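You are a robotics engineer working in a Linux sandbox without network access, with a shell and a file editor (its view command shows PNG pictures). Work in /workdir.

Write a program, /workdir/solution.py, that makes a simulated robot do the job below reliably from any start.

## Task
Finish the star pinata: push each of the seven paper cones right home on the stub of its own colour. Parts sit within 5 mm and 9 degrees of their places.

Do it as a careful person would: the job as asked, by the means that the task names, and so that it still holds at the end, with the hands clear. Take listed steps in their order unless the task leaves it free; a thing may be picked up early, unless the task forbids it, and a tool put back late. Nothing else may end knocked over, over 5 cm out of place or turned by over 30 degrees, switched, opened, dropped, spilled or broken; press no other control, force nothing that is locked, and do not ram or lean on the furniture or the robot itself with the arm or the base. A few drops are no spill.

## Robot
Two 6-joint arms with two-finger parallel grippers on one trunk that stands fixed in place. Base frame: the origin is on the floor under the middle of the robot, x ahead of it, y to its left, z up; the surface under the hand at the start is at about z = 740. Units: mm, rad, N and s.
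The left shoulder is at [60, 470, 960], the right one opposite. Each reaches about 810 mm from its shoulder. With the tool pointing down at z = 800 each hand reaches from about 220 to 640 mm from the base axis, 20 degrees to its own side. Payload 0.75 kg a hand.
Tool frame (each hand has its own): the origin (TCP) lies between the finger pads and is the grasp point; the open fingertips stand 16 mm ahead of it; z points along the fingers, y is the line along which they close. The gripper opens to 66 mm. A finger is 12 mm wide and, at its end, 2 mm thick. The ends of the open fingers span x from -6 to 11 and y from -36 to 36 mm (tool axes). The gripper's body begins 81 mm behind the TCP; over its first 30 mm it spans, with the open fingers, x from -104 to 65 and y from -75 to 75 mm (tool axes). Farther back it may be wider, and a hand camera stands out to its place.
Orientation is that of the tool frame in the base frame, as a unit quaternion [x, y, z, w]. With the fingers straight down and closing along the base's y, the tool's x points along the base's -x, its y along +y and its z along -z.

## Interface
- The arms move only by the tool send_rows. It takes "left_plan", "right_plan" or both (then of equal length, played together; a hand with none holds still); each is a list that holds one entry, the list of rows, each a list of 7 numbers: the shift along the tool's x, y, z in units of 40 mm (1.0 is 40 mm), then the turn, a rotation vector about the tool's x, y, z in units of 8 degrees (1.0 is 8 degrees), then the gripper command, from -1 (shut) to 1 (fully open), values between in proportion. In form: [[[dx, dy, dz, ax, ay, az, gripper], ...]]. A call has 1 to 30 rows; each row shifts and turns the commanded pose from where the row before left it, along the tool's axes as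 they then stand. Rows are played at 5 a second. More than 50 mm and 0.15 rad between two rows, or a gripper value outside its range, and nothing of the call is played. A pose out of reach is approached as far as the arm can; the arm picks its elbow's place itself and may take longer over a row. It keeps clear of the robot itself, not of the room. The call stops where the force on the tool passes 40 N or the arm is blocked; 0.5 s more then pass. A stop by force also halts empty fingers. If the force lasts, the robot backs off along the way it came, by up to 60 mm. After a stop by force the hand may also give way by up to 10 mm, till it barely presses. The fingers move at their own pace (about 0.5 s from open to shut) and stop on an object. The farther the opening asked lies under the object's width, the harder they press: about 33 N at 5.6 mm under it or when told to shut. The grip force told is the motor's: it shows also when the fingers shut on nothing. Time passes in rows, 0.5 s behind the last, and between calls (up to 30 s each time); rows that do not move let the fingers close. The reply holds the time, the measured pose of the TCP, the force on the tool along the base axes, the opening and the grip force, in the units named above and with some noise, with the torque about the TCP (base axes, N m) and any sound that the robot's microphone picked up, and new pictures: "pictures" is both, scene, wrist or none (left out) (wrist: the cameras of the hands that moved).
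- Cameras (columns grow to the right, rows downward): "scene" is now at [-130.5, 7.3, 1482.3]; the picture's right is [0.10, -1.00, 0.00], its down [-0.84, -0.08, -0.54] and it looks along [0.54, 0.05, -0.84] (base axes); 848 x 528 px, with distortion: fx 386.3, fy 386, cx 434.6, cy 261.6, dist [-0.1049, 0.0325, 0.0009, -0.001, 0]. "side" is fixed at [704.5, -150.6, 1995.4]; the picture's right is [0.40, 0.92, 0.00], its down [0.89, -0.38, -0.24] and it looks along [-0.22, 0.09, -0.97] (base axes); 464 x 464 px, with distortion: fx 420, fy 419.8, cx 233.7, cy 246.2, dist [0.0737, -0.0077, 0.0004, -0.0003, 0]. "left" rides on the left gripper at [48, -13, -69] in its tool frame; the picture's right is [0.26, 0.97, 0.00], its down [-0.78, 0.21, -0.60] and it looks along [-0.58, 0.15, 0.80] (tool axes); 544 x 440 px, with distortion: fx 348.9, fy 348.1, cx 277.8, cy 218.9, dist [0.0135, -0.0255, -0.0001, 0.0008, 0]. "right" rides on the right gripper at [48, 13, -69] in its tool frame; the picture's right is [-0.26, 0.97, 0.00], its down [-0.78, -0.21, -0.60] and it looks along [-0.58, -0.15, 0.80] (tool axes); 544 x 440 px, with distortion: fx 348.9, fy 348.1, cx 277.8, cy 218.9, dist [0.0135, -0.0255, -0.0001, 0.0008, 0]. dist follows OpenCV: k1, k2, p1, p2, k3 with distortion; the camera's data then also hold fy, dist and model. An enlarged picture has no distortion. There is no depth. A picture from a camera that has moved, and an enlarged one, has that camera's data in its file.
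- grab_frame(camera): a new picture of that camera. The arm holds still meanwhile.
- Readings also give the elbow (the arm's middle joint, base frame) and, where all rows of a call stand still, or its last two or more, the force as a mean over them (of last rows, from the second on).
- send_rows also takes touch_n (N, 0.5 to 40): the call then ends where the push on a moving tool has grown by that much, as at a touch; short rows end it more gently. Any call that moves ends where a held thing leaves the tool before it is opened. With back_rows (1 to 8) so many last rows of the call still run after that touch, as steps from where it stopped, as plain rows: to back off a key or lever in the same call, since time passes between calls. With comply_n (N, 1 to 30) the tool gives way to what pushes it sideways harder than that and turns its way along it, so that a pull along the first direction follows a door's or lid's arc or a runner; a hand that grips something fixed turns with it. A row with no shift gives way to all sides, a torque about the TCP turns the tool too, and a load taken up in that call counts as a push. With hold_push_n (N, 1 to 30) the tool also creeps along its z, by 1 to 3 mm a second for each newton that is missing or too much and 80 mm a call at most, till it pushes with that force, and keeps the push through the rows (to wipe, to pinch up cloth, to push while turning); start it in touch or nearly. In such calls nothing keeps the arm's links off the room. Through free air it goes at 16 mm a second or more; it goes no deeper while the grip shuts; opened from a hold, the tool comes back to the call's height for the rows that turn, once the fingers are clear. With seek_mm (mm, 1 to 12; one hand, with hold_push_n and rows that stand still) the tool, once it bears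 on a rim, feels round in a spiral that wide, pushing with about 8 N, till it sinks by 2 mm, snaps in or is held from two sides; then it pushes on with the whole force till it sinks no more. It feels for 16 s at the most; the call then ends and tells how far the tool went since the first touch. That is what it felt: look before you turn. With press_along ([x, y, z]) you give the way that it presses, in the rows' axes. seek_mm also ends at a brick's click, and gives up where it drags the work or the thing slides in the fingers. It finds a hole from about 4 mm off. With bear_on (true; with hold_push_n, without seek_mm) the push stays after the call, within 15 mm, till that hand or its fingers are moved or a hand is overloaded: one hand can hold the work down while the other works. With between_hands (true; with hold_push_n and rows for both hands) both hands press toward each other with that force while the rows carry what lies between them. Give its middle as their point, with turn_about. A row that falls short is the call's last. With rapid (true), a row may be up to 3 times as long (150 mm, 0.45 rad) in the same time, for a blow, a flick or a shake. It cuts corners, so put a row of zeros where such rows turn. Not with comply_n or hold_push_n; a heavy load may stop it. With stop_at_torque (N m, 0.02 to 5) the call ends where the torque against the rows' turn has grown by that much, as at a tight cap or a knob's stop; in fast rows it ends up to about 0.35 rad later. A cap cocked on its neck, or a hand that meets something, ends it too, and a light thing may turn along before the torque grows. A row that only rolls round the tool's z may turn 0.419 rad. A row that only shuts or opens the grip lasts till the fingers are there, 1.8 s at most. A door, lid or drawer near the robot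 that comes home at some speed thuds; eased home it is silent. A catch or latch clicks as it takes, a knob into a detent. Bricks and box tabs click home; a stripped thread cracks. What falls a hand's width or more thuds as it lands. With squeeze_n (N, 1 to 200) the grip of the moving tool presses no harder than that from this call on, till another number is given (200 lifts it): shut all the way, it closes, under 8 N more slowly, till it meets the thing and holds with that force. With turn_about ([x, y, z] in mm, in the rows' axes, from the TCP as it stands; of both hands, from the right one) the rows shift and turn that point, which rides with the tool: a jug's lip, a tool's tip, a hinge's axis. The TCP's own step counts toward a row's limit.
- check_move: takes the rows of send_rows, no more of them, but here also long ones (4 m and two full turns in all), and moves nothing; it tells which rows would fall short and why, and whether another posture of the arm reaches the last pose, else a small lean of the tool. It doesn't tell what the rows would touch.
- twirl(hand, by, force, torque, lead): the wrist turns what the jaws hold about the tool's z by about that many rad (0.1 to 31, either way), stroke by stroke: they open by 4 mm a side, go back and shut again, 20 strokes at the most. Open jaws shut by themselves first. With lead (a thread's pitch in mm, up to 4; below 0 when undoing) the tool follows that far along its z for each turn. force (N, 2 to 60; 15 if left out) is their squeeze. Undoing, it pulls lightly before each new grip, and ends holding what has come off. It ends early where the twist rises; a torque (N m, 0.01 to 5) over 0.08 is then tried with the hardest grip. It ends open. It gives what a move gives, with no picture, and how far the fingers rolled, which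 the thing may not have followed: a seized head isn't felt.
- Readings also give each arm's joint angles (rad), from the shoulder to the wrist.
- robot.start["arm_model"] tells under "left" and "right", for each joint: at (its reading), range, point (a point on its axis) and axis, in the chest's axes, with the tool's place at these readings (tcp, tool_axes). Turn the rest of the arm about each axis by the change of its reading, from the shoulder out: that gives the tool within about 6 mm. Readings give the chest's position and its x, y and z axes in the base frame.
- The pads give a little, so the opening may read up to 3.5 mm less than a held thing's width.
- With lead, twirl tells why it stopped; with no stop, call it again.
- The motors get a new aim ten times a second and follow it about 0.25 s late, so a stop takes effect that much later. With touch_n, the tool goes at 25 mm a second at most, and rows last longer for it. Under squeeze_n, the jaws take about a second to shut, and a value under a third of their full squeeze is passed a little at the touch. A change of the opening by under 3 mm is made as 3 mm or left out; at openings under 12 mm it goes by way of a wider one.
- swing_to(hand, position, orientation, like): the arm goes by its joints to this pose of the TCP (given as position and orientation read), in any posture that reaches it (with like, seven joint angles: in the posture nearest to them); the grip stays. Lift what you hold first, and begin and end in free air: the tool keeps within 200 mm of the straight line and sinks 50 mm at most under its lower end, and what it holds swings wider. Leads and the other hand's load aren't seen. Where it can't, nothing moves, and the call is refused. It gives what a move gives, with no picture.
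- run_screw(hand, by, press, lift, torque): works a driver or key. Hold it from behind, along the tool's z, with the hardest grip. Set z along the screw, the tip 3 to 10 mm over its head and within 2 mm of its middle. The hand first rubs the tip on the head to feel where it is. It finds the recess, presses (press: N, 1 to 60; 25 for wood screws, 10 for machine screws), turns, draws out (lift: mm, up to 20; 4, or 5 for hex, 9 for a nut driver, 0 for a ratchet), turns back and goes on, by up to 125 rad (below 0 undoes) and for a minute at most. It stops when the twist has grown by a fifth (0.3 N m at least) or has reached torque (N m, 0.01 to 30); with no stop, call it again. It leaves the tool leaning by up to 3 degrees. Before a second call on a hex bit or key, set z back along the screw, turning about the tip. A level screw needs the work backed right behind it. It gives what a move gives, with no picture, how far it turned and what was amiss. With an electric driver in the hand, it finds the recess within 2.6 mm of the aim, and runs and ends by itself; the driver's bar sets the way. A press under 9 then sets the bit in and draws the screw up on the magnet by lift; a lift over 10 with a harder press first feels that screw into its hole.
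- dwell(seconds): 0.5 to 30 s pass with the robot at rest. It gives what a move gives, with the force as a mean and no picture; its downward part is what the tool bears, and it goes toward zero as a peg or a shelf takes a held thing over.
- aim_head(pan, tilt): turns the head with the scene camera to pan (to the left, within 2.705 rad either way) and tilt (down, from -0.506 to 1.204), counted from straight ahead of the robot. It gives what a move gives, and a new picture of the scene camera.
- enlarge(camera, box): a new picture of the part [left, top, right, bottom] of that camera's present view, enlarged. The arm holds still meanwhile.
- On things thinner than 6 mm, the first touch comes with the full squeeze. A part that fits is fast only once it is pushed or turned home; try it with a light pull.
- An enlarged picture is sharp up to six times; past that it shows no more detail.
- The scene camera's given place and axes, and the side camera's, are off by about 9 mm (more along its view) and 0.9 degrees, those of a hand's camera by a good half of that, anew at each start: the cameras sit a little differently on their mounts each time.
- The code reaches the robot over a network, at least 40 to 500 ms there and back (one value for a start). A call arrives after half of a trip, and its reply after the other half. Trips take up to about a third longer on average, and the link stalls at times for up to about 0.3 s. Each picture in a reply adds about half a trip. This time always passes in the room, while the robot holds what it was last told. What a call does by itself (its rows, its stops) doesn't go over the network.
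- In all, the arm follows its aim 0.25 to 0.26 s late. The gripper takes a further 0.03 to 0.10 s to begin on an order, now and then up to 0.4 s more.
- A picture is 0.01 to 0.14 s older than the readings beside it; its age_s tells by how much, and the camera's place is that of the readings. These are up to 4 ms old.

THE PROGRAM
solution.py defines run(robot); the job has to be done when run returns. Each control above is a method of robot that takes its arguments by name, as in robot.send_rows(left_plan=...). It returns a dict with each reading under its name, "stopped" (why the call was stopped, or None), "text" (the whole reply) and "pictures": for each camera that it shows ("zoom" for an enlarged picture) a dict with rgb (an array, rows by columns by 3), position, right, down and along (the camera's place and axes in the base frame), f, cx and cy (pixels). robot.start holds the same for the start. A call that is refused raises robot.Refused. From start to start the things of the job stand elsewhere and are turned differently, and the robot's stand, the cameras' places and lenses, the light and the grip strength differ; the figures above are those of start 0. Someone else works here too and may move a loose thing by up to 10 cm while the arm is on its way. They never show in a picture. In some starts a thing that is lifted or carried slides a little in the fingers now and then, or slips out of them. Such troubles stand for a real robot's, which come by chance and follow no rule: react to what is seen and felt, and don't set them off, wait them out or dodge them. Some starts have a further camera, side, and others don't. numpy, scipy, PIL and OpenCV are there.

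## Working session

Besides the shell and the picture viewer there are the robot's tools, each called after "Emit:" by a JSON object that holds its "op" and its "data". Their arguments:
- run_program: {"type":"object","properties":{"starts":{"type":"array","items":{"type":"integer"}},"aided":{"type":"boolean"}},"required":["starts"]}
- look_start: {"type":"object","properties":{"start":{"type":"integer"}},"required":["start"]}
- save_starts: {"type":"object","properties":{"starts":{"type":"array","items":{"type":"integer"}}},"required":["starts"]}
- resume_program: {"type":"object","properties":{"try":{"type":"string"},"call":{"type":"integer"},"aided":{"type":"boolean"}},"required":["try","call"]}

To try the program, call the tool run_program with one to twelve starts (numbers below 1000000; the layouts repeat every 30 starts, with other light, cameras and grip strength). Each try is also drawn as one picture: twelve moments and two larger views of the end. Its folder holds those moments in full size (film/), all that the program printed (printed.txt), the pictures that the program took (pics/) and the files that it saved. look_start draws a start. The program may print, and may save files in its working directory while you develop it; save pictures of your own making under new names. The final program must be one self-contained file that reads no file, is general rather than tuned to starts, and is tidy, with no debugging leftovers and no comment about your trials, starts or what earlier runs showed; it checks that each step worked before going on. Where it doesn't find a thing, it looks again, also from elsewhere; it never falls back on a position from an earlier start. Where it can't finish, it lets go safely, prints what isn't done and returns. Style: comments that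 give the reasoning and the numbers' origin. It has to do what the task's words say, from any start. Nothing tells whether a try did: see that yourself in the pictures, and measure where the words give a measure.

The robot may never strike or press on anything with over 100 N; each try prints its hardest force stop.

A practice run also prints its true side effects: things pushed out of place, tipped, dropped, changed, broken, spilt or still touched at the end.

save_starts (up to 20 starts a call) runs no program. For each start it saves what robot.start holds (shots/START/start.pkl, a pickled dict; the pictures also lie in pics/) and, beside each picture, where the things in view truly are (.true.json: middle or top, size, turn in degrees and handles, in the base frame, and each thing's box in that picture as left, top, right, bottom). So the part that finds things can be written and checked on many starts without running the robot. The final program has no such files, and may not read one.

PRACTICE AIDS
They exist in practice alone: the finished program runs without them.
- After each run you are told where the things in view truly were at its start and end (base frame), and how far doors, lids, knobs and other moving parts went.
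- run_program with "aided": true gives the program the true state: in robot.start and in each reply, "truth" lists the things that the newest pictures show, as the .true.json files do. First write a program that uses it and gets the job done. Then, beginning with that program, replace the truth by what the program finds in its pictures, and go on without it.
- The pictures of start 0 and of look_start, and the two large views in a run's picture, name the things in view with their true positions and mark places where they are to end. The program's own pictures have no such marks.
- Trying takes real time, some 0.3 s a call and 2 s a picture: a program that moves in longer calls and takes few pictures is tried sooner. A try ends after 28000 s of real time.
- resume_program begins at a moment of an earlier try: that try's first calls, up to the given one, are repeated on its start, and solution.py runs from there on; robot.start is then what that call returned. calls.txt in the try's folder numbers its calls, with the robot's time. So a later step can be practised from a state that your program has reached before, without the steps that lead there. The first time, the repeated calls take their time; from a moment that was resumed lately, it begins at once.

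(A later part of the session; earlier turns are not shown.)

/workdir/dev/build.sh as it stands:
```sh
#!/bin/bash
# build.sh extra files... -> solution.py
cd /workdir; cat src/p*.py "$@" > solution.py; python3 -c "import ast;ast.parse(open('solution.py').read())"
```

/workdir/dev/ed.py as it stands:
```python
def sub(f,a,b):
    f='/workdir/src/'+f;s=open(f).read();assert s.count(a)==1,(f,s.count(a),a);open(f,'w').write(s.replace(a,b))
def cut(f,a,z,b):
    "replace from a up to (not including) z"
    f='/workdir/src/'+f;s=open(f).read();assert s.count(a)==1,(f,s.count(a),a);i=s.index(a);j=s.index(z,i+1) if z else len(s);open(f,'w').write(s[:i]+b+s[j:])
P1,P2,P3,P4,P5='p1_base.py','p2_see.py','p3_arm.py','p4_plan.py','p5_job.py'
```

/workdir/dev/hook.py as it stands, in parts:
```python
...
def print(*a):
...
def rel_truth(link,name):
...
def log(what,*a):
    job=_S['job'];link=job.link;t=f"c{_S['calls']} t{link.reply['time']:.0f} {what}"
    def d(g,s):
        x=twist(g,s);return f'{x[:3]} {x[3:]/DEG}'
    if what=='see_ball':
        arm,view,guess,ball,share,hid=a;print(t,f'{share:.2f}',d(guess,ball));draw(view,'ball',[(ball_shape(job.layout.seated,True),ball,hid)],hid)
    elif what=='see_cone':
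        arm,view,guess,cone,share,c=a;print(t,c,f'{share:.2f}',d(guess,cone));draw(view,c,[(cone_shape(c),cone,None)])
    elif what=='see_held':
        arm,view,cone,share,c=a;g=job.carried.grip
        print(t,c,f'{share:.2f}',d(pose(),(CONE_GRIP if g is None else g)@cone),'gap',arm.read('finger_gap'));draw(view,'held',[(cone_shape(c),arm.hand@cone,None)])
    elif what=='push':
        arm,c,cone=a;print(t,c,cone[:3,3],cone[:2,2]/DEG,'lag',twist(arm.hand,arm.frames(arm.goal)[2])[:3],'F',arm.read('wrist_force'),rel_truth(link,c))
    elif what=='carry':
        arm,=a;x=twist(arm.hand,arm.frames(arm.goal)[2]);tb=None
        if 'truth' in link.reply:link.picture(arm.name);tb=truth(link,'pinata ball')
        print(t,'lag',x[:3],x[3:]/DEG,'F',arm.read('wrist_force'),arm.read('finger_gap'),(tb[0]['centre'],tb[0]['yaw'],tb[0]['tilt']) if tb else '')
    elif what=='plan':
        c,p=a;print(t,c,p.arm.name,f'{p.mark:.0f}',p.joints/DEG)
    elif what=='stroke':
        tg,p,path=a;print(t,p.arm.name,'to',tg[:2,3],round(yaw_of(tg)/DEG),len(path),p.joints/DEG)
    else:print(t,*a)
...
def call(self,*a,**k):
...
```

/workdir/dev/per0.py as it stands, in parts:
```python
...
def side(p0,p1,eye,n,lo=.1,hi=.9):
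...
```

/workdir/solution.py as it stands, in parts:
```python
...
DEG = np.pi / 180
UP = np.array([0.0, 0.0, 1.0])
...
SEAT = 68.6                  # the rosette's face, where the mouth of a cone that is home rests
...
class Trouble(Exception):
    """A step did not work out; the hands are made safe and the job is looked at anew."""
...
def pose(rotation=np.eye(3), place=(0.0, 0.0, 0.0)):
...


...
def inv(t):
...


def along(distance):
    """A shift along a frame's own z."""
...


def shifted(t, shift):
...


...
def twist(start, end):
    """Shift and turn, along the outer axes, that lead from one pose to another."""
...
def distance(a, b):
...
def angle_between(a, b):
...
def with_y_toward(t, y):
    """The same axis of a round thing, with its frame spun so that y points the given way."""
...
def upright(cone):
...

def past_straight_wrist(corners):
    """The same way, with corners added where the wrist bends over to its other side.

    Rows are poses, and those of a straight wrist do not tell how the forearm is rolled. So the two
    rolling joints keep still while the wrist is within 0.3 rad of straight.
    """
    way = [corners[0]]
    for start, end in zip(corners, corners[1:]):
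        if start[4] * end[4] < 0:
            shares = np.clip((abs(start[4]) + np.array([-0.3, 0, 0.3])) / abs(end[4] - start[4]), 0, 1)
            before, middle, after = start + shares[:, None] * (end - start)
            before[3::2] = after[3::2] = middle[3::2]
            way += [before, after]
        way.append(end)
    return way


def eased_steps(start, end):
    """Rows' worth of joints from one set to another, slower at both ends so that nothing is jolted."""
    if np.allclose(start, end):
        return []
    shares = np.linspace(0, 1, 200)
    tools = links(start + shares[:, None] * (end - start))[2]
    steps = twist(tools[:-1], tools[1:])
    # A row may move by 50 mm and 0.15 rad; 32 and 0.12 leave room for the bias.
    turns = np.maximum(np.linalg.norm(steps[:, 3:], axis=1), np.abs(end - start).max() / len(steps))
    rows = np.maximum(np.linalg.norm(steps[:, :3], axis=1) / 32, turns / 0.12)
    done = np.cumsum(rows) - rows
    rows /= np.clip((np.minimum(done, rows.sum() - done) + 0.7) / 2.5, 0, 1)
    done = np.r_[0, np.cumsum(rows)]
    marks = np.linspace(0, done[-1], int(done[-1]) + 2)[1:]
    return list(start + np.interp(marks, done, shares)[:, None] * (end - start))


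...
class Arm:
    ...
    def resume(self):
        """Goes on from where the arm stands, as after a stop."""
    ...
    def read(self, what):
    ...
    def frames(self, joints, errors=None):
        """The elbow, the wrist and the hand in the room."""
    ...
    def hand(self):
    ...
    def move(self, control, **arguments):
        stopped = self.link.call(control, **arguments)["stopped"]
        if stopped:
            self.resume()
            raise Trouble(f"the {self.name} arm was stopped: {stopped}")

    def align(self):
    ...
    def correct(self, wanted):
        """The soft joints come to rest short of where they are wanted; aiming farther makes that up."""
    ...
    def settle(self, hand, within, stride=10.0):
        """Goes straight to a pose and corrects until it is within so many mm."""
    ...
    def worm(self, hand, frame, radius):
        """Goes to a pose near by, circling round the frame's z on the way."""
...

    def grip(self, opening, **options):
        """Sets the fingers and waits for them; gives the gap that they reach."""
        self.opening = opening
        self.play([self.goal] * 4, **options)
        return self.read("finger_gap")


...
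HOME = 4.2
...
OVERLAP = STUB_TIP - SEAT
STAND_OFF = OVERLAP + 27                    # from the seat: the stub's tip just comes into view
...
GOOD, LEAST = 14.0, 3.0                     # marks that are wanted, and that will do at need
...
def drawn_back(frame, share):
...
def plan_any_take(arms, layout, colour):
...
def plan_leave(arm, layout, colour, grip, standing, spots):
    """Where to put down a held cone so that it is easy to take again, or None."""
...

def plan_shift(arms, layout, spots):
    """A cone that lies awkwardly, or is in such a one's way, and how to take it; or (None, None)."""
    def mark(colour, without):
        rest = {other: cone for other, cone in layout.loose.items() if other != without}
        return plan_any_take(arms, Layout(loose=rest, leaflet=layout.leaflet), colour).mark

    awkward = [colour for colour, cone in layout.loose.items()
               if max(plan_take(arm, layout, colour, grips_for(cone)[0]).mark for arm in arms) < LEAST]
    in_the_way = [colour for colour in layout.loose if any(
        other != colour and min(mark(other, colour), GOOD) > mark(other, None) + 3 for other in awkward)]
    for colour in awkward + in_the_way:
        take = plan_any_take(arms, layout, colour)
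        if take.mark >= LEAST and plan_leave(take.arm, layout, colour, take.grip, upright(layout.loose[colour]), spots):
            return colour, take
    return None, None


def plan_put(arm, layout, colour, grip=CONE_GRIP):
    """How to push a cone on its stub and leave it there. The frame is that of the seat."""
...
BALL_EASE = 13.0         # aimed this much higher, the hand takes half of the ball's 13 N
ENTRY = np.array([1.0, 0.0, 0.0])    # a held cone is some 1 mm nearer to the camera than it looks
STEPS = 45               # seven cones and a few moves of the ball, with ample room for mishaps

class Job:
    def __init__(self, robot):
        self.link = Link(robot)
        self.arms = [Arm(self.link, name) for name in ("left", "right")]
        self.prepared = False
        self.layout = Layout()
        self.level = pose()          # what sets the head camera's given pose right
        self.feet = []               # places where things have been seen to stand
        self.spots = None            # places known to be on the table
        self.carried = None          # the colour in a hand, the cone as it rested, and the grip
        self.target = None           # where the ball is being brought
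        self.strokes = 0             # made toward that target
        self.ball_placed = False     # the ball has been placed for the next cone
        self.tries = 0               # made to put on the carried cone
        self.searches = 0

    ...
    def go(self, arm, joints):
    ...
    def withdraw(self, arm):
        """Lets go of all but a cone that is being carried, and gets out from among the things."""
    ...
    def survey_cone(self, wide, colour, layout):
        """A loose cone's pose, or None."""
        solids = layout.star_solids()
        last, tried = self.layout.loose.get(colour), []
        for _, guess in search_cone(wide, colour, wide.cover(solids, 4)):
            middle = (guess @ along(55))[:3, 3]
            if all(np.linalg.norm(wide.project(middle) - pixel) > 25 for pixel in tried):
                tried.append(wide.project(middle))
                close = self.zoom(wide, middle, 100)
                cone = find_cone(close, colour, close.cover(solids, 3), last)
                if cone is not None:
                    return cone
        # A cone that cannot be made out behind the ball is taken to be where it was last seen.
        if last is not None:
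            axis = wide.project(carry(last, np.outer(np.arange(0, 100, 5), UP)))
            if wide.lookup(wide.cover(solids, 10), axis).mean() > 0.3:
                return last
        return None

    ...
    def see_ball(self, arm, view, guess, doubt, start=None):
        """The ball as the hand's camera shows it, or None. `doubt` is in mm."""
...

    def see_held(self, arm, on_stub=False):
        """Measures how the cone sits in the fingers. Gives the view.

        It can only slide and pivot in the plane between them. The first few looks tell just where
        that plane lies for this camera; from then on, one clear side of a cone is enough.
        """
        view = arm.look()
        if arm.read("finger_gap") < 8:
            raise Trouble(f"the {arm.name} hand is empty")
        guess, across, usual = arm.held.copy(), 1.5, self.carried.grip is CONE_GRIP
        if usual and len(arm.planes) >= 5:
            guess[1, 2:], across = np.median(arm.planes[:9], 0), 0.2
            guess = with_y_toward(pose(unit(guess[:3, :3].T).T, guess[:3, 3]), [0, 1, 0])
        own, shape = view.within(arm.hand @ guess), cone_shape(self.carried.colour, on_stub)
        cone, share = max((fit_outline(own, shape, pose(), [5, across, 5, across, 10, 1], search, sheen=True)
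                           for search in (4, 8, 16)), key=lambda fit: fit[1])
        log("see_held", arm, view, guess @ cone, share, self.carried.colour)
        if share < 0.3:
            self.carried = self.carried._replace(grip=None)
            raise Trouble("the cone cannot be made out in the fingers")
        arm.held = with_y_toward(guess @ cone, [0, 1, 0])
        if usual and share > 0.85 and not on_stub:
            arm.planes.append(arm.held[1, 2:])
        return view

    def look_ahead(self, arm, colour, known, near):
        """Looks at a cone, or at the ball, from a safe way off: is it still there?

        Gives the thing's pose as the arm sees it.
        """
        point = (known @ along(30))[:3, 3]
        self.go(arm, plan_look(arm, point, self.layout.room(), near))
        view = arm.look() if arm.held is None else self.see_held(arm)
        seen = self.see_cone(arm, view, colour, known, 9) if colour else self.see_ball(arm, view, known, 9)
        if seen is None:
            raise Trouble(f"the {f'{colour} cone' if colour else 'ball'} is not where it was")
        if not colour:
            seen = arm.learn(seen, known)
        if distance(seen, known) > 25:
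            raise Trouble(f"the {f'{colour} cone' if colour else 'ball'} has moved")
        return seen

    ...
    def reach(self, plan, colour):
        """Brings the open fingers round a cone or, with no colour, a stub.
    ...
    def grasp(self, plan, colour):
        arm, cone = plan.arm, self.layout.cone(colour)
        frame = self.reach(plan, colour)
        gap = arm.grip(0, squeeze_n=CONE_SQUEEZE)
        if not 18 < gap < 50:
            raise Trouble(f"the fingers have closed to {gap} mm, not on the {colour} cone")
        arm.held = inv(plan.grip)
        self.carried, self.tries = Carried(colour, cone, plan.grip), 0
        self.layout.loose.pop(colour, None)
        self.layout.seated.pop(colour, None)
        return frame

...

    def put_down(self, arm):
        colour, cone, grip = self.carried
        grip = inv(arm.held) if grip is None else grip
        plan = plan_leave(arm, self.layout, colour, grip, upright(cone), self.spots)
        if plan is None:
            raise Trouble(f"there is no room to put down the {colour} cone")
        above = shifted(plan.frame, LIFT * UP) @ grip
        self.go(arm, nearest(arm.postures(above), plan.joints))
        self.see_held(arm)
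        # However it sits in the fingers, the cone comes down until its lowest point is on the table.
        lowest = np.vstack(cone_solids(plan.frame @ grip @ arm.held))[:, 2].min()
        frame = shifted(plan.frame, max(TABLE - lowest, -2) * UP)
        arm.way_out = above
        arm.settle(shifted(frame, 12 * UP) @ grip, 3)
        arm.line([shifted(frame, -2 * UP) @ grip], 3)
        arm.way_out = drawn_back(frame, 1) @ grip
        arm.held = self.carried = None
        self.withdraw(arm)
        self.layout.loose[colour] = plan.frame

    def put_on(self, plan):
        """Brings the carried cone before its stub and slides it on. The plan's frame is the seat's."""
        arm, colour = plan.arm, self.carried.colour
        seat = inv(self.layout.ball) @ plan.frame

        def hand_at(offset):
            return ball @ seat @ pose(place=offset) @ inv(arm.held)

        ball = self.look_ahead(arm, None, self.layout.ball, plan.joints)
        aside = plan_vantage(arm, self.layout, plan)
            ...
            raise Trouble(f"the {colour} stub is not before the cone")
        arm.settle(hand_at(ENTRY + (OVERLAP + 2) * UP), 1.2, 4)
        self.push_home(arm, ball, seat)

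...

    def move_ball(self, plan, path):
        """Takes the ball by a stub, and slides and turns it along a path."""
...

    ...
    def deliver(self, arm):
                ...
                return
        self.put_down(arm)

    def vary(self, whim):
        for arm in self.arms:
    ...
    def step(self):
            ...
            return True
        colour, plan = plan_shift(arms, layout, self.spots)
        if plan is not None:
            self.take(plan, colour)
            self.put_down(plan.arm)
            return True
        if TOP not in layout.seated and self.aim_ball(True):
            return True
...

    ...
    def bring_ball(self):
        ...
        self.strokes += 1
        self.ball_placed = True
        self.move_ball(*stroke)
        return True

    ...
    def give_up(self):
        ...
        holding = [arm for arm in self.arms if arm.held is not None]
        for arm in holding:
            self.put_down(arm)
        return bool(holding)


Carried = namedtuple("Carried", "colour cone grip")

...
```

```bash
cd /workdir
python3 - <<'E'
exec(open('/workdir/dev/ed.py').read())
cut(P3,'def past_straight_wrist','def eased_steps','''def past_straight_wrist(corners):
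    """The same way, with corners added where the wrist bends over to its other side.

    Rows are poses, and those of a straight wrist do not tell how the forearm is rolled. So the
    forearm is unrolled first, and within 0.3 rad of straight only the wrist moves.
    """
    way = [corners[0]]
    for start, end in zip(corners, corners[1:]):
        if start[4] * end[4] < 0:
            middle = start + (end - start) * start[4] / (start[4] - end[4])
            spin = np.clip(middle[3] + middle[5], -2.9, 2.9)
            way += [np.r_[middle[:3], 0, 0.3 * np.sign(bent[4]), spin] for bent in (start, end)]
        way.append(end)
    return way


''')
sub(P3,'''        stopped = self.link.call(control, **arguments)["stopped"]
        if stopped:
            self.resume()
            raise Trouble(f"the {self.name} arm was stopped: {stopped}")
''','''        reply = self.link.call(control, **arguments)
        if reply["stopped"] or "out of reach" in reply["text"]:
            self.resume()
            raise Trouble(f"the {self.name} arm fell short: {reply['stopped'] or 'out of reach'}")
''')
sub(P3,'''    def grip(self, opening''','''    def steady(self, hand, frame):
        """Settles on a pose near by with circling, which leaves no joint leaning on its friction."""
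        for _ in range(5):
            self.worm(hand, frame, 1.5)
            if distance(self.hand, hand) < 0.9:
                break
            self.correct(self.goal)

    def grip(self, opening''')
sub(P5,'''ENTRY = np.array([1.0, 0.0, 0.0])    # a held cone is some 1 mm nearer to the camera than it looks
STEPS = 45 ''','''STAYS_ON = 12.0          # with less of a gap than this, a cone stays on its stub by itself
STEPS = 60 ''')
sub(P5,'''        self.carried = None          # the colour in a hand, the cone as it rested, and the grip
''','''        self.carried = None          # the colour in a hand, whether it is held to stand, and the grip
        self.confirmed = set()       # cones that the head doubted and a hand then found home
        self.shifted = []            # cones that have been put in another place on the table
''')
sub(P5,'''                if cone is not None:
                    new.seated[colour] = cone
                    measured.append(colour)
''','''                if cone is not None:
                    overruled = colour in self.confirmed and cone[2, 3] < SEAT + 2 * HOME
                    new.seated[colour] = along(SEAT) if overruled else cone
                    measured.append(colour)
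''')
sub(P5,'''    def see_held(self, arm, on_stub=False):''','''    def see_held(self, arm, on_stub=False, must=True):''')
sub(P5,'''        if share < 0.3:
            self.carried = self.carried._replace(grip=None)
            raise Trouble("the cone cannot be made out in the fingers")
        arm.held = with_y_toward(guess @ cone, [0, 1, 0])
''','''        if share >= 0.3:
            arm.held = with_y_toward(guess @ cone, [0, 1, 0])
        elif must:
            self.carried = self.carried._replace(grip=None)
            raise Trouble("the cone cannot be made out in the fingers")
''')
sub(P5,'''        arm, cone = plan.arm, self.layout.cone(colour)
        frame = self.reach(plan, colour)
''','''        arm, standing = plan.arm, colour in self.layout.seated or upright(self.layout.loose[colour])
        frame = self.reach(plan, colour)
''')
sub(P5,'Carried(colour, cone, plan.grip), 0','Carried(colour, standing, plan.grip), 0')
sub(P5,'''    def put_down(self, arm):
        colour, cone, grip = self.carried
        grip = inv(arm.held) if grip is None else grip
        plan = plan_leave(arm, self.layout, colour, grip, upright(cone), self.spots)
''','''    def put_down(self, arm, spots):
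        colour, standing, grip = self.carried
        grip = inv(arm.held) if grip is None else grip
        plan = plan_leave(arm, self.layout, colour, grip, standing, spots)
''')
sub(P5,'''        self.see_held(arm)
        # However it sits''','''        self.see_held(arm, must=False)
        # However it sits''')
cut(P5,'        arm.settle(hand_at(ENTRY +','    def move_ball','''        arm.steady(hand_at((OVERLAP + 3) * UP), ball @ seat)
        self.push_home(arm, ball, seat)

    def work_along(self, arm, ball, seat, way):
        """Works the carried cone onto its stub (way -1) or off it (1), as far as it will go.

        There is 1 mm of play; a cone that is farther off binds, and is worked loose by circling.
        The ball slides at 7 N and the arm yields by 1.3 mm for each newton, so no push is aimed
        more than 6 mm ahead of the cone. Gives the ball's pose and the gap at the cone's mouth.
        """
        line, trim, best, stalls = None, np.zeros(2), -way * np.inf, 0
        while True:
            closer = self.see_ball(arm, self.see_held(arm, True, False), ball, 1.5)
            ball = ball if closer is None else closer
            cone = inv(ball @ seat) @ arm.hand @ arm.held
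            log("push", arm, self.carried.colour, cone, trim)
            gap, tilt = cone[2, 3], cone[0, 2]
            best, stalls = (gap, 0) if way * (gap - best) > 1 else (best, stalls + 1)
            if way > 0:
                done = gap > OVERLAP + 3
            else:
                askew = angle_between(cone[:3, 2], UP) > 10 * DEG or np.linalg.norm(cone[:2, 3]) > 7
                done = askew or stalls and gap < 2.5 or gap < (-3 if closer is None else 0.6)
            if done or stalls > 3:
                return ball, gap
            # Under load the arm bends in ways that its readings miss, and the ball seems to move.
            # So the line is taken from the pictures only while the cone is still free.
            free = gap > OVERLAP - 3 and not stalls
            if line is None or free:
                line = ball @ seat
            if free:
                lag = twist(arm.hand, arm.frames(arm.goal)[2])[:3] @ line[:3, :2]
                trim += 0.5 * (lag - trim)
            else:
                # A cone that rubs on the stub pivots in the fingers, toward the side the hand is off.
                trim[0] = np.clip(trim[0] - 20 * (tilt - np.clip(tilt, -DEG, DEG)), -5, 5)
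            # The stub's and the cone's chamfers meet over the first 10 mm, where it binds easily.
            lead = 4 if gap > OVERLAP - 10 else 6 if way > 0 else min(6, gap + 4.5)
            depth = (inv(line) @ arm.hand @ arm.held)[2, 3] + way * lead
            arm.way_out = line @ along(STAND_OFF) @ inv(arm.held)
            arm.worm(line @ pose(place=[*trim, depth]) @ inv(arm.held), line, 1.5 + 0.7 * stalls)

    def push_home(self, arm, ball, seat):
        """Pushes the carried cone along its stub until it rests on the rosette, and lets go.

        A cone that sticks early is taken off again. Gives the gap at its mouth.
        """
        colour = self.carried.colour
        ball, gap = self.work_along(arm, ball, seat, -1)
        if gap > STAYS_ON:
            ball, gap = self.work_along(arm, ball, seat, 1)
        if gap > OVERLAP - 8:
            raise Trouble(f"the {colour} cone does not go on its stub")
        arm.way_out = drawn_back(arm.hand @ arm.held, 1) @ inv(arm.held)
        arm.held = self.carried = None
        self.layout.seated[colour] = along(SEAT + max(gap, 0))
        self.withdraw(arm)
        return gap

    def push_again(self, plan, colour):
        rest, seat = self.layout.seated[colour], inv(self.layout.ball) @ plan.frame
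        frame = self.grasp(plan, colour)
        if self.push_home(plan.arm, frame @ along(SEAT - rest[2, 3]) @ inv(seat), seat) < 2.5:
            self.confirmed.add(colour)

''')
sub(P5,'''                return
        self.put_down(arm)
''','''                return
        self.put_down(arm, self.spots)
''')
sub(P5,'''        colour, plan = plan_shift(arms, layout, self.spots)
        if plan is not None:
            self.take(plan, colour)
            self.put_down(plan.arm)
            return True
''','''        colour, plan, spots = plan_shift(arms, layout, self.spots, self.shifted)
        if plan is not None:
            log("plan", "shift " + colour, plan)
            self.take(plan, colour)
            self.shifted.append(colour)
            self.put_down(plan.arm, spots)
            return True
''')
sub(P5,'''        for arm in holding:
            self.put_down(arm)''','''        for arm in holding:
            self.put_down(arm, self.spots)''')
sub(P5,'''        self.ball_placed = True
        self.move_ball''','''        self.ball_placed = True
        self.confirmed.clear()
        self.move_ball''')
sub(P5,'"colour cone grip"','"colour standing grip"')
sub(P4,'''def plan_shift(arms, layout, spots):
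    """A cone that lies awkwardly, or is in such a one's way, and how to take it; or (None, None)."""
''','''def plan_shift(arms, layout, spots, shifted_before):
    """A cone that lies awkwardly or in such a one's way, how to take it, and where it may go."""
''')
sub(P4,'''    for colour in awkward + in_the_way:
        take = plan_any_take(arms, layout, colour)
        if take.mark >= LEAST and plan_leave(take.arm, layout, colour, take.grip, upright(layout.loose[colour]), spots):
            return colour, take
    return None, None
''','''    for colour in awkward + in_the_way:
        cone, take = layout.loose[colour], plan_any_take(arms, layout, colour)
        elsewhere = spots[np.linalg.norm(spots - cone[:2, 3], axis=1) > 70]
        if (take.mark >= LEAST and shifted_before.count(colour) < (3 if colour in awkward else 1)
                and plan_leave(take.arm, layout, colour, take.grip, upright(cone), elsewhere)):
            return colour, take, elsewhere
    return None, None, None
''')
E
python3 - <<'E'
s=open('/workdir/dev/hook.py').read()
s=s.replace("arm,c,cone=a;print(t,c,cone[:3,3],cone[:2,2]/DEG,'lag',twist(arm.hand,arm.frames(arm.goal)[2])[:3],'F',arm.read('wrist_force'),rel_truth(link,c))","arm,c,cone,trim=a;print(t,c,cone[:3,3],cone[:2,2]/DEG,'lag',twist(arm.hand,arm.frames(arm.goal)[2])[:3]@(arm.hand@arm.held)[:3,:3],'trim',trim,rel_truth(link,c))")
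open('/workdir/dev/hook.py','w').write(s)
E
grep -n "ENTRY" src/*.py; dev/build.sh dev/hook.py; python3 -m pyflakes solution.py 2>/dev/null | head
```

```text
(no output)
```

Emit:
{"op": "run_program", "data": {"starts": [11,12,13,15,16,18,19,20,22,23,24,25], "aided": true}}

```text
start 11: the program ran to its end; ended at 1064 s after 542 calls; force stops 0; side effects: none; picture: runs/023_start11/film.png
truly, at the start (base frame, mm): pinata ball middle [532.0, -91.0, 849.0], turned -3.0 degrees; paper cone middle [599.0, -501.0, 801.0], turned 51.0 degrees; paper cone middle [384.0, 296.0, 801.0], turned 21.0 degrees; paper cone middle [471.0, -372.0, 801.0], turned 165.0 degrees; paper cone middle [495.0, -297.0, 801.0], turned -118.0 degrees; paper cone middle [516.0, 61.0, 801.0], turned -12.0 degrees; paper cone middle [582.0, 379.0, 801.0], turned 82.0 degrees; paper cone middle [432.0, 177.0, 801.0], turned -33.0 degrees
truly, at the end (base frame, mm): pinata ball middle [453.0, -45.0, 849.0], turned 154.0 degrees; paper cone middle [342.0, 8.0, 904.0], turned 151.0 degrees; paper cone middle [351.0, -115.0, 904.0], turned -42.0 degrees; paper cone middle [463.0, -168.0, 904.0], turned 69.0 degrees; paper cone middle [565.0, -98.0, 904.0], turned -128.0 degrees; paper cone middle [554.0, 24.0, 905.0], turned 100.0 degrees; paper cone middle [444.0, 78.0, 904.0], turned 156.0 degrees; paper cone middle [453.0, -46.0, 988.0], turned -34.0 degrees
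c542 All seven cones are home.
c542 real 1676 calls 542

start 12: the program ran to its end; ended at 1037 s after 508 calls; force stops 0; side effects: none; picture: runs/023_start12/film.png
truly, at the start (base frame, mm): pinata ball middle [532.0, -101.0, 849.0], turned -109.0 degrees; paper cone middle [490.0, -464.0, 801.0], turned 67.0 degrees; paper cone middle [425.0, 275.0, 801.0], turned -66.0 degrees; paper cone middle [394.0, -421.0, 801.0], turned -176.0 degrees; paper cone middle [455.0, -280.0, 801.0], turned -19.0 degrees; paper cone middle [245.0, 244.0, 801.0], turned 77.0 degrees; paper cone middle [516.0, 280.0, 801.0], turned 32.0 degrees; paper cone middle [407.0, 204.0, 801.0], turned 99.0 degrees
truly, at the end (base frame, mm): pinata ball middle [342.0, -54.0, 849.0], turned 151.0 degrees; paper cone middle [234.0, 7.0, 904.0], turned 172.0 degrees; paper cone middle [236.0, -118.0, 904.0], turned -68.0 degrees; paper cone middle [343.0, -178.0, 904.0], turned -4.0 degrees; paper cone middle [449.0, -115.0, 904.0], turned -91.0 degrees; paper cone middle [447.0, 8.0, 904.0], turned 146.0 degrees; paper cone middle [340.0, 69.0, 904.0], turned 176.0 degrees; paper cone middle [342.0, -55.0, 988.0], turned 90.0 degrees; steamer lid middle [445.0, 725.0, 766.0], turned -90.0 degrees
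c508 All seven cones are home.
c508 real 1674 calls 508

start 13: the program ran to its end; ended at 1083 s after 490 calls; force stops 0; side effects: none; picture: runs/023_start13/film.png
truly, at the start (base frame, mm): pinata ball middle [500.0, -42.0, 849.0], turned -145.0 degrees; paper cone middle [377.0, -502.0, 801.0], turned -158.0 degrees; paper cone middle [352.0, 263.0, 801.0], turned -112.0 degrees; paper cone middle [487.0, -392.0, 801.0], turned 113.0 degrees; paper cone middle [608.0, -428.0, 801.0], turned 26.0 degrees; paper cone middle [485.0, 200.0, 801.0], turned 75.0 degrees; paper cone middle [587.0, 305.0, 801.0], turned -114.0 degrees; paper cone middle [649.0, 138.0, 801.0], turned -116.0 degrees
truly, at the end (base frame, mm): pinata ball middle [394.0, 0.0, 849.0], turned 150.0 degrees; paper cone middle [287.0, 62.0, 904.0], turned -107.0 degrees; paper cone middle [288.0, -63.0, 904.0], turned -150.0 degrees; paper cone middle [394.0, -123.0, 904.0], turned 31.0 degrees; paper cone middle [501.0, -61.0, 904.0], turned 62.0 degrees; paper cone middle [500.0, 63.0, 905.0], turned 120.0 degrees; paper cone middle [393.0, 124.0, 904.0], turned -4.0 degrees; paper cone middle [394.0, 0.0, 988.0], turned -110.0 degrees; steamer lid middle [545.0, 725.0, 766.0], turned -90.0 degrees
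c490 All seven cones are home.
c490 real 1688 calls 490

start 15: the program ran to its end; ended at 1103 s after 547 calls; force stops 0; side effects: none; picture: runs/023_start15/film.png
truly, at the start (base frame, mm): pinata ball middle [472.0, -76.0, 849.0], turned 31.0 degrees; paper cone middle [628.0, -403.0, 801.0], turned -18.0 degrees; paper cone middle [575.0, 219.0, 801.0], turned -138.0 degrees; paper cone middle [395.0, -355.0, 801.0], turned 11.0 degrees; paper cone middle [591.0, -250.0, 801.0], turned 59.0 degrees; paper cone middle [398.0, 146.0, 801.0], turned 56.0 degrees; paper cone middle [547.0, 333.0, 801.0], turned 79.0 degrees; paper cone middle [474.0, 121.0, 801.0], turned 16.0 degrees; steamer lid middle [545.0, 775.0, 766.0], turned -90.0 degrees; steamer rack middle [435.0, 970.0, 814.0], turned -90.0 degrees
truly, at the end (base frame, mm): pinata ball middle [438.0, -59.0, 849.0], turned -138.0 degrees; paper cone middle [346.0, -141.0, 905.0], turned 133.0 degrees; paper cone middle [463.0, -179.0, 904.0], turned -162.0 degrees; paper cone middle [555.0, -96.0, 904.0], turned 66.0 degrees; paper cone middle [529.0, 24.0, 904.0], turned 120.0 degrees; paper cone middle [412.0, 61.0, 904.0], turned 160.0 degrees; paper cone middle [321.0, -20.0, 904.0], turned -138.0 degrees; paper cone middle [438.0, -60.0, 988.0], turned 56.0 degrees
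c547 All seven cones are home.
c547 real 1823 calls 547

start 16: the program ran to its end; ended at 1053 s after 555 calls; force stops 0; side effects: none; picture: runs/023_start16/film.png
truly, at the start (base frame, mm): pinata ball middle [442.0, -130.0, 849.0], turned 128.0 degrees; paper cone middle [523.0, -502.0, 801.0], turned 54.0 degrees; paper cone middle [490.0, 312.0, 801.0], turned -58.0 degrees; paper cone middle [375.0, -376.0, 801.0], turned -50.0 degrees; paper cone middle [568.0, -399.0, 801.0], turned 49.0 degrees; paper cone middle [376.0, 244.0, 801.0], turned -110.0 degrees; paper cone middle [603.0, 285.0, 801.0], turned 134.0 degrees; paper cone middle [382.0, 59.0, 801.0], turned 80.0 degrees
truly, at the end (base frame, mm): pinata ball middle [425.0, -188.0, 849.0], turned -155.0 degrees; paper cone middle [312.0, -240.0, 904.0], turned -157.0 degrees; paper cone middle [413.0, -311.0, 904.0], turned -26.0 degrees; paper cone middle [525.0, -259.0, 904.0], turned 166.0 degrees; paper cone middle [537.0, -137.0, 904.0], turned 116.0 degrees; paper cone middle [435.0, -65.0, 904.0], turned -3.0 degrees; paper cone middle [323.0, -118.0, 904.0], turned -108.0 degrees; paper cone middle [424.0, -188.0, 988.0], turned 77.0 degrees; steamer lid middle [495.0, 725.0, 766.0], turned -90.0 degrees
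c456 Trouble: the blue cone does not go on its stub.
c555 All seven cones are home.
c555 real 1798 calls 555

start 18: the program ran to its end; ended at 1137 s after 573 calls; force stops 0; side effects: none; picture: runs/023_start18/film.png
truly, at the start (base frame, mm): pinata ball middle [475.0, -48.0, 849.0], turned 26.0 degrees; paper cone middle [402.0, -403.0, 801.0], turned 126.0 degrees; paper cone middle [424.0, 214.0, 801.0], turned -17.0 degrees; paper cone middle [381.0, -241.0, 801.0], turned -15.0 degrees; paper cone middle [520.0, -290.0, 801.0], turned 39.0 degrees; paper cone middle [423.0, 296.0, 801.0], turned -10.0 degrees; paper cone middle [630.0, 302.0, 801.0], turned 65.0 degrees; paper cone middle [679.0, 151.0, 801.0], turned 82.0 degrees
truly, at the end (base frame, mm): pinata ball middle [443.0, -10.0, 849.0], turned 179.0 degrees; paper cone middle [320.0, -7.0, 904.0], turned -114.0 degrees; paper cone middle [380.0, -116.0, 904.0], turned -119.0 degrees; paper cone middle [503.0, -118.0, 904.0], turned 12.0 degrees; paper cone middle [566.0, -12.0, 904.0], turned -23.0 degrees; paper cone middle [506.0, 95.0, 905.0], turned 61.0 degrees; paper cone middle [384.0, 98.0, 904.0], turned -160.0 degrees; paper cone middle [443.0, -11.0, 988.0], turned 74.0 degrees
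c268 Trouble: the orange cone does not go on its stub.
c573 All seven cones are home.
c573 real 1785 calls 573

start 19: the program ran to its end; ended at 1018 s after 550 calls; force stops 0; side effects: none; picture: runs/023_start19/film.png
truly, at the start (base frame, mm): pinata ball middle [537.0, -116.0, 849.0], turned -94.0 degrees; paper cone middle [366.0, -483.0, 801.0], turned -118.0 degrees; paper cone middle [339.0, 240.0, 801.0], turned 176.0 degrees; paper cone middle [412.0, -327.0, 801.0], turned 143.0 degrees; paper cone middle [450.0, -477.0, 801.0], turned 172.0 degrees; paper cone middle [340.0, -39.0, 801.0], turned 93.0 degrees; paper cone middle [584.0, 202.0, 801.0], turned 107.0 degrees; paper cone middle [376.0, 133.0, 801.0], turned 12.0 degrees
truly, at the end (base frame, mm): pinata ball middle [479.0, -105.0, 849.0], turned -80.0 degrees; paper cone middle [499.0, -227.0, 904.0], turned -178.0 degrees; paper cone middle [595.0, -148.0, 904.0], turned -99.0 degrees; paper cone middle [575.0, -28.0, 904.0], turned -142.0 degrees; paper cone middle [459.0, 16.0, 904.0], turned 37.0 degrees; paper cone middle [365.0, -62.0, 905.0], turned -45.0 degrees; paper cone middle [384.0, -184.0, 904.0], turned -58.0 degrees; paper cone middle [479.0, -105.0, 988.0], turned 1.0 degrees; steamer lid middle [445.0, 725.0, 766.0], turned -90.0 degrees
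c550 All seven cones are home.
c550 real 1634 calls 550

start 20: the program ran to its end; ended at 1021 s after 552 calls; force stops 0; side effects: none; picture: runs/023_start20/film.png
truly, at the start (base frame, mm): pinata ball middle [538.0, -164.0, 849.0], turned -10.0 degrees; paper cone middle [471.0, -534.0, 801.0], turned 97.0 degrees; paper cone middle [372.0, 305.0, 801.0], turned -127.0 degrees; paper cone middle [355.0, -418.0, 801.0], turned -72.0 degrees; paper cone middle [451.0, -330.0, 801.0], turned 1.0 degrees; paper cone middle [457.0, 223.0, 801.0], turned 53.0 degrees; paper cone middle [697.0, 193.0, 801.0], turned 113.0 degrees; paper cone middle [387.0, 97.0, 801.0], turned 150.0 degrees
truly, at the end (base frame, mm): pinata ball middle [417.0, -77.0, 849.0], turned 175.0 degrees; paper cone middle [294.0, -65.0, 904.0], turned -111.0 degrees; paper cone middle [345.0, -177.0, 904.0], turned -137.0 degrees; paper cone middle [467.0, -189.0, 904.0], turned -167.0 degrees; paper cone middle [540.0, -88.0, 904.0], turned -7.0 degrees; paper cone middle [487.0, 23.0, 905.0], turned 91.0 degrees; paper cone middle [366.0, 35.0, 904.0], turned -144.0 degrees; paper cone middle [417.0, -77.0, 988.0], turned -146.0 degrees; steamer lid middle [495.0, 775.0, 766.0], turned -90.0 degrees
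c552 All seven cones are home.
c552 real 1616 calls 552

start 22: the program ran to its end; ended at 964 s after 509 calls; force stops 0; side effects: none; picture: runs/023_start22/film.png
truly, at the start (base frame, mm): pinata ball middle [526.0, -68.0, 849.0], turned 70.0 degrees; paper cone middle [543.0, -470.0, 801.0], turned 121.0 degrees; paper cone middle [516.0, 305.0, 801.0], turned -6.0 degrees; paper cone middle [387.0, -259.0, 801.0], turned 169.0 degrees; paper cone middle [535.0, -315.0, 801.0], turned -112.0 degrees; paper cone middle [429.0, 174.0, 801.0], turned -169.0 degrees; paper cone middle [626.0, 178.0, 801.0], turned 88.0 degrees; paper cone middle [528.0, 185.0, 801.0], turned 164.0 degrees
truly, at the end (base frame, mm): pinata ball middle [451.0, -72.0, 849.0], turned 178.0 degrees; paper cone middle [328.0, -66.0, 904.0], turned -91.0 degrees; paper cone middle [384.0, -176.0, 904.0], turned -38.0 degrees; paper cone middle [508.0, -181.0, 904.0], turned 33.0 degrees; paper cone middle [574.0, -77.0, 904.0], turned -84.0 degrees; paper cone middle [516.0, 31.0, 905.0], turned -162.0 degrees; paper cone middle [395.0, 37.0, 904.0], turned -142.0 degrees; paper cone middle [451.0, -72.0, 988.0], turned 162.0 degrees; steamer lid middle [545.0, 725.0, 766.0], turned -90.0 degrees
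c509 All seven cones are home.
c509 real 1580 calls 509

start 23: the program ran to its end; ended at 1282 s after 575 calls; force stops 0; side effects: none; picture: runs/023_start23/film.png
truly, at the start (base frame, mm): pinata ball middle [541.0, -51.0, 849.0], turned 0.0 degrees; paper cone middle [528.0, -419.0, 801.0], turned -84.0 degrees; paper cone middle [610.0, 410.0, 801.0], turned 140.0 degrees; paper cone middle [498.0, -277.0, 801.0], turned -130.0 degrees; paper cone middle [602.0, -375.0, 801.0], turned -87.0 degrees; paper cone middle [356.0, 103.0, 801.0], turned 69.0 degrees; paper cone middle [691.0, 322.0, 801.0], turned -73.0 degrees; paper cone middle [522.0, 327.0, 801.0], turned 94.0 degrees
truly, at the end (base frame, mm): pinata ball middle [430.0, -30.0, 849.0], turned -159.0 degrees; paper cone middle [315.0, -75.0, 904.0], turned 83.0 degrees; paper cone middle [411.0, -152.0, 904.0], turned 154.0 degrees; paper cone middle [525.0, -108.0, 904.0], turned -140.0 degrees; paper cone middle [545.0, 13.0, 904.0], turned -33.0 degrees; paper cone middle [449.0, 91.0, 905.0], turned -151.0 degrees; paper cone middle [335.0, 48.0, 905.0], turned 61.0 degrees; paper cone middle [430.0, -31.0, 988.0], turned 74.0 degrees
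c575 All seven cones are home.
c575 real 1976 calls 575

start 24: the program ran to its end; ended at 926 s after 515 calls; force stops 0; side effects: none; picture: runs/023_start24/film.png
truly, at the start (base frame, mm): pinata ball middle [417.0, -20.0, 849.0], turned -53.0 degrees; paper cone middle [620.0, -375.0, 801.0], turned 120.0 degrees; paper cone middle [440.0, 359.0, 801.0], turned 56.0 degrees; paper cone middle [387.0, -413.0, 801.0], turned 53.0 degrees; paper cone middle [591.0, -256.0, 801.0], turned -76.0 degrees; paper cone middle [308.0, 266.0, 801.0], turned 149.0 degrees; paper cone middle [678.0, 168.0, 801.0], turned 57.0 degrees; paper cone middle [588.0, 134.0, 801.0], turned 178.0 degrees
truly, at the end (base frame, mm): pinata ball middle [415.0, -10.0, 849.0], turned 149.0 degrees; paper cone middle [309.0, 54.0, 904.0], turned -134.0 degrees; paper cone middle [307.0, -70.0, 904.0], turned -32.0 degrees; paper cone middle [411.0, -133.0, 904.0], turned -26.0 degrees; paper cone middle [520.0, -74.0, 904.0], turned -99.0 degrees; paper cone middle [522.0, 48.0, 905.0], turned -115.0 degrees; paper cone middle [417.0, 113.0, 904.0], turned -179.0 degrees; paper cone middle [415.0, -10.0, 988.0], turned 177.0 degrees; steamer lid middle [495.0, 775.0, 766.0], turned -90.0 degrees
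c515 All seven cones are home.
c515 real 1606 calls 515

start 25: the program ran to its end; ended at 1048 s after 494 calls; force stops 0; side effects: none; picture: runs/023_start25/film.png
truly, at the start (base frame, mm): pinata ball middle [452.0, -149.0, 849.0], turned -175.0 degrees; paper cone middle [597.0, -506.0, 801.0], turned 73.0 degrees; paper cone middle [526.0, 302.0, 801.0], turned 130.0 degrees; paper cone middle [433.0, -333.0, 801.0], turned 114.0 degrees; paper cone middle [667.0, -233.0, 801.0], turned 8.0 degrees; paper cone middle [398.0, 246.0, 801.0], turned -117.0 degrees; paper cone middle [655.0, 349.0, 801.0], turned -176.0 degrees; paper cone middle [555.0, 156.0, 801.0], turned -48.0 degrees
truly, at the end (base frame, mm): pinata ball middle [436.0, 6.0, 849.0], turned 151.0 degrees; paper cone middle [329.0, 67.0, 904.0], turned 173.0 degrees; paper cone middle [330.0, -57.0, 904.0], turned 103.0 degrees; paper cone middle [438.0, -117.0, 904.0], turned -2.0 degrees; paper cone middle [544.0, -53.0, 905.0], turned 50.0 degrees; paper cone middle [542.0, 69.0, 905.0], turned -64.0 degrees; paper cone middle [434.0, 129.0, 904.0], turned -47.0 degrees; paper cone middle [437.0, 5.0, 988.0], turned -16.0 degrees; steamer lid middle [545.0, 775.0, 766.0], turned -90.0 degrees
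c494 All seven cones are home.
c494 real 1663 calls 494
```

```bash
cd /workdir; cp -r src /workdir/dev/src_023; python3 - <<'E'
import re,glob,numpy as np
np.set_printoptions(precision=1,suppress=True,linewidth=200)
S=[]
for f in sorted(glob.glob('runs/023_*/log.txt')):
    seq=[]
    for l in open(f):
        m=re.match(r'c(\d+) t\d+ see_held \w+ (\S+) \[(.*?)\] \[(.*?)\]',l)
        if m:piv=float(m[4].split()[1])
        m=re.match(r'c(\d+) t\d+ push (\w+) \[(.*?)\] \[(.*?)\] lag \[(.*?)\] trim \[(.*?)\] ?(true.*)?',l)
        if m:seq.append((int(m[1]),m[2],np.array(m[3].split(),float),np.array(m[4].split(),float),np.array(m[5].split(),float),np.array(m[6].split(),float),m[7],piv))
        elif seq and ('Trouble' in l or 'SURVEY' in l):
            S.append((f.split('/')[1],'Trouble' in l,seq));seq=[]
print(len(S),np.bincount([len(s[2]) for s in S]))
mt=np.array([max(abs(x[3][0]) for x in s[2]) for s in S]);print('max tilt',np.sort(mt))
pv=np.array([s[2][-1][7]-s[2][0][7] for s in S]);print('pivot',np.sort(pv))
print('end gap',np.sort([s[2][-1][2][2] for s in S]))
for n,bad,seq in S:
    if bad or len(seq)>16 or seq[0][2][2]<30:
        print(n,seq[0][0],seq[0][1],bad)
        for x in seq:print('    ',x[2],x[3],'lag',x[4],'trim',x[5],x[6],'piv',x[7])
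E
```

```text
86 [ 0  0  0  0  0  0  0  0 10 11 29 16  7  6  4  1  0  0  2]
max tilt [0.3 0.3 0.3 0.4 0.4 0.4 0.4 0.4 0.4 0.4 0.4 0.4 0.4 0.4 0.5 0.5 0.5 0.5 0.5 0.5 0.5 0.5 0.5 0.6 0.6 0.6 0.6 0.6 0.6 0.6 0.6 0.6 0.6 0.7 0.7 0.7 0.7 0.7 0.7 0.7 0.7 0.7 0.7 0.8 0.8 0.8 0.8 0.8 0.8
 0.8 0.8 0.8 0.9 0.9 1.  1.  1.  1.1 1.1 1.1 1.1 1.3 1.3 1.4 1.7 1.9 2.2 2.5 2.8 3.2 3.4 3.7 3.8 3.9 4.2 4.7 5.1 6.5 6.8 7.1 7.3 8.1 8.9 9.  9.  9.7]
pivot [-13.8 -13.7 -11.  -10.2  -8.7  -8.1  -6.5  -5.8  -5.4  -5.3  -5.3  -4.   -3.5  -1.7  -1.   -0.8  -0.6  -0.5  -0.4  -0.4  -0.3  -0.3  -0.3  -0.2  -0.1   0.    0.1   0.1   0.1   0.1   0.1   0.2   0.2
   0.2   0.2   0.3   0.3   0.4   0.4   0.4   0.4   0.4   0.5   0.5   0.5   0.5   0.6   0.6   0.7   0.7   0.7   0.7   0.7   0.9   0.9   1.    1.    1.1   1.1   1.1   1.3   1.4   1.4   1.4   1.4   1.4
   1.5   1.5   1.5   1.5   1.6   1.6   1.6   1.7   1.9   2.    2.2   2.2   2.5   2.5   2.8   4.    6.6   6.7   7.    8.4]
end gap [-0.7  0.   0.   0.   0.1  0.1  0.2  0.3  0.3  0.4  0.4  0.4  0.4  0.4  0.4  0.4  0.5  0.5  0.5  0.5  0.5  0.5  0.6  0.6  0.6  0.6  0.6  0.7  0.7  0.7  0.8  0.8  0.8  0.8  0.8  0.8  0.8  0.8  0.8
  0.8  0.8  0.8  0.8  0.8  0.8  0.8  0.9  0.9  0.9  0.9  0.9  0.9  0.9  0.9  0.9  1.   1.   1.   1.   1.   1.   1.   1.   1.   1.   1.1  1.1  1.1  1.1  1.2  1.2  1.2  1.2  1.2  1.2  1.2  1.3  1.3
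  1.3  1.4  1.4  1.4  1.5  7.8 37.7 39.4]
023_start16 82 yellow False
     [-0.5 -0.6 34. ] [ 1.2 -0. ] lag [-0.3  0.3  0.6] trim [0. 0.] true [ 0.  -1.2 35.2] 67 piv 2.4
     [ 0.5 -2.4 29.7] [0.3 0.1] lag [-0.6  2.8  0.2] trim [-0.2  0.2] true [ 1.6 -2.8 31. ] 67 piv 2.8
     [ 0.1  1.6 27.1] [-0.3 -0.3] lag [-0.1 -0.4 -0.9] trim [-0.4  1.5] true [-1.7 -2.2 28.1] 67 piv 2.7
     [-0.9  2.  26.1] [-0.3  0.2] lag [-0.1 -0.8 -3. ] trim [-0.4  1.5] true [-3.  -2.1 27.6] 67 piv 2.7
     [-0.1  1.3 25.5] [-0.1 -0. ] lag [-0.9 -0.2 -3.2] trim [-0.4  1.5] true [-1.5 -0.9 26. ] 67 piv 2.7
     [-0.5  0.7 24.3] [-0.2  0. ] lag [-0.7  0.3 -2.6] trim [-0.4  1.5] true [-1.9 -1.8 25. ] 67 piv 2.7
     [-0.2  0.7 23.6] [-0.3  0.2] lag [-0.7  0.3 -3. ] trim [-0.4  1.5] true [-1.4 -1.7 23.7] 67 piv 2.6
     [-0.2  0.3 20.3] [-0.  0.] lag [-0.8  0.9 -1.2] trim [-0.4  1.5] true [-1.2 -2.4 21.3] 67 piv 2.7
     [ 0.1  0.8 18.4] [-0.2  0.4] lag [-1.1  0.2 -4. ] trim [-0.4  1.5] true [-1.9 -1.1 19.6] 66 piv 2.8
     [ 0.5  1.1 16.5] [-0.2  0.2] lag [-0.9  0.3 -4. ] trim [-0.4  1.5] true [-1.8 -1.8 17.3] 66 piv 2.8
     [ 0.3  0.8 14.7] [-0.8 -0. ] lag [-1.1 -0.1 -4. ] trim [-0.4  1.5] true [-1.6 -1.5 15.1] 67 piv 2.3
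     [ 0.6  1.  13.5] [-1.3  0.3] lag [-1.2  0.2 -4.4] trim [-0.4  1.5] true [-1.  -0.4 13.9] 67 piv 1.5
     [ 0.1  0.9 10.7] [-0.6  0.1] lag [-1.   0.1 -3.2] trim [-0.3  1.5] true [-1.2  0.  10.8] 67 piv 1.0
     [0.7 0.9 9.2] [-0.6  0.1] lag [-2.   0.1 -4.3] trim [-0.3  1.5] true [-0.6  1.1  9.6] 68 piv 0.9
     [-0.9  0.8  5.8] [ 0.6 -0.3] lag [-1.3  0.  -3.1] trim [-0.3  1.5] true [-0.8  0.6  6.4] 68 piv 2.0
     [-0.4  0.9  2.8] [-1.1 -0.2] lag [-1.3  0.2 -2.6] trim [-0.3  1.5] true [-1.1 -0.   3.1] 67 piv 1.2
     [-1.7  1.   0.9] [ 0.6 -0.4] lag [-1.   0.2 -4.7] trim [-0.2  1.5] true [-0.9  0.3  0.9] 68 piv 2.3
     [-0.7  0.9  0.8] [ 0.9 -0.4] lag [-1.3  0.2 -5.1] trim [-0.2  1.5] true [0.1 1.3 0.7] 68 piv 3.9
023_start16 423 blue True
     [ 1.6  0.6 34.9] [0.  0.2] lag [-1.5 -0.1 -0.1] trim [0. 0.] true [ 0.8  0.7 34.5] 68 piv 0.7
     [-3.4 -2.7 32.4] [0.1 0.4] lag [ 2.6  1.9 -1.4] trim [-0.8 -0. ] true [-4.4  2.6 32.3] 68 piv 0.6
     [-3.5 -3.  32.2] [-0.5  1. ] lag [ 2.6  5.9 -2.7] trim [0.9 0.9] true [-5.3  3.2 32.6] 68 piv 0.3
     [-3.1 -1.2 31.2] [-0.5  0.9] lag [ 2.3  4.5 -2.9] trim [0.9 0.9] true [-3.8  4.1 30.9] 68 piv 0.2
     [-1.8 -0.8 29.6] [-0.   0.7] lag [ 2.8  4.2 -2.2] trim [1.7 2.7] true [-2.3  2.1 29.3] 68 piv 0.2
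     [-0.6 -1.2 28. ] [0.  0.5] lag [ 2.6  4.5 -2.2] trim [2.2 3.5] true [-1.8  1.1 28.1] 68 piv 0.1
     [ 0.2 -0.9 26.8] [-0.1  0.7] lag [ 1.9  4.4 -3.1] trim [2.2 3.5] true [-1.2  1.  26.8] 68 piv 0.1
     [ 0.8 -1.2 26.1] [-0.2  0.5] lag [ 0.8  4.7 -2.9] trim [2.2 3.5] true [-0.6  2.5 25.5] 68 piv 0.1
     [ 0.8 -0.2 25.8] [-0.2  1. ] lag [ 0.5  5.2 -3.5] trim [2.2 3.5] true [-0.6  2.5 25.5] 68 piv 0.1
     [ 1.2 -0.1 25.2] [-0.2  1.1] lag [-0.1  5.1 -3.5] trim [2.2 3.5] true [ 0.3  2.5 25.1] 68 piv 0.1
     [ 0.9 -0.1 25.4] [-0.4  1. ] lag [-0.   5.1 -4.2] trim [2.2 3.5] true [ 0.3  2.5 25.1] 68 piv 0.1
     [ 1.4 -0.1 25.1] [-0.3  1.3] lag [-0.6  5.3 -3.7] trim [2.2 3.5] true [-0.1  2.4 24.2] 68 piv 0.1
     [ 1.3 -0.1 25.2] [-0.6  1.4] lag [-0.4  5.5 -4.1] trim [2.2 3.5] true [-0.1  2.4 24.2] 68 piv 0.1
     [ 2.6  0.6 25.7] [-0.6  1.9] lag [-1.8  5.9 -4.3] trim [2.2 3.5] true [ 1.6  4.1 25.6] 68 piv 0.0
     [ 2.1  0.6 25.8] [-0.7  2. ] lag [-1.7  6.  -4.3] trim [0. 0.] true [ 1.6  4.1 25.6] 68 piv 0.0
     [ 0.5  1.5 29.3] [-0.2  0. ] lag [-1.4 -1.1  0.5] trim [0. 0.] true [-0.1  3.3 29.6] 67 piv 0.2
     [-0.5 -0.9 33.8] [-0.2  0.2] lag [-0.4  0.5 -0.4] trim [-0.7 -0.5] true [-1.7  2.5 33.6] 67 piv 0.1
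     [-0.4 -0.  37.7] [-0.1  0.3] lag [ 0.1 -0.2  0.1] trim [-0.5 -0. ] true [-1.1  2.8 37.6] 68 piv 0.1
023_start18 251 orange True
     [ 0.4  1.  35.2] [-0.4  0.1] lag [-0.3 -0.8 -0.1] trim [0. 0.] true [-1.2  0.1 34.9] 68 piv 0.6
     [ 0.2  0.5 32.7] [-0.7  0.2] lag [ 0.2 -0.8 -1.2] trim [-0.1 -0.4] true [-1.1 -0.1 32.4] 68 piv 0.4
     [-1.4  0.6 30.2] [-0.3  0.2] lag [ 1.5 -1.5 -1.9] trim [ 0.1 -0.6] true [-2.  -1.6 30.1] 68 piv 0.6
     [-0.2  0.1 27. ] [-0.2 -0. ] lag [ 1.  -1.  -0.9] trim [ 0.8 -1. ] true [-1.2 -0.9 26.8] 68 piv 0.7
     [ 0.  -0.9 27.4] [-1.2  0.1] lag [ 1.1 -0.1 -4.3] trim [ 0.8 -1. ] true [-1.  -1.8 27.2] 68 piv 0.3
     [-2.4  3.4 32. ] [-1.7  0.1] lag [ 3.7 -4.4 -8.6] trim [ 0.9 -1. ] true [-5.7 -1.6 31.6] 67 piv -0.6
     [-1.1  4.2 32.2] [-0.8  0.3] lag [ 2.2 -5.6 -4.3] trim [ 1.1 -1. ] true [-5.5  1.1 32.2] 68 piv -0.5
     [-1.4  5.2 32.8] [-0.7  0.2] lag [ 2.5 -6.2 -4.7] trim [ 1.1 -1. ] true [-6.4  1.1 32.6] 68 piv -0.6
     [-1.4  5.1 32.8] [-0.7  0.2] lag [ 2.5 -6.1 -4.7] trim [0. 0.] true [-6.4  1.1 32.6] 68 piv -0.6
     [-1.   1.  39.4] [-0.4  0.4] lag [ 2.3 -4.  -2.6] trim [ 1.3 -3. ] true [-2.4 -0.9 39.8] 68 piv -0.4
```

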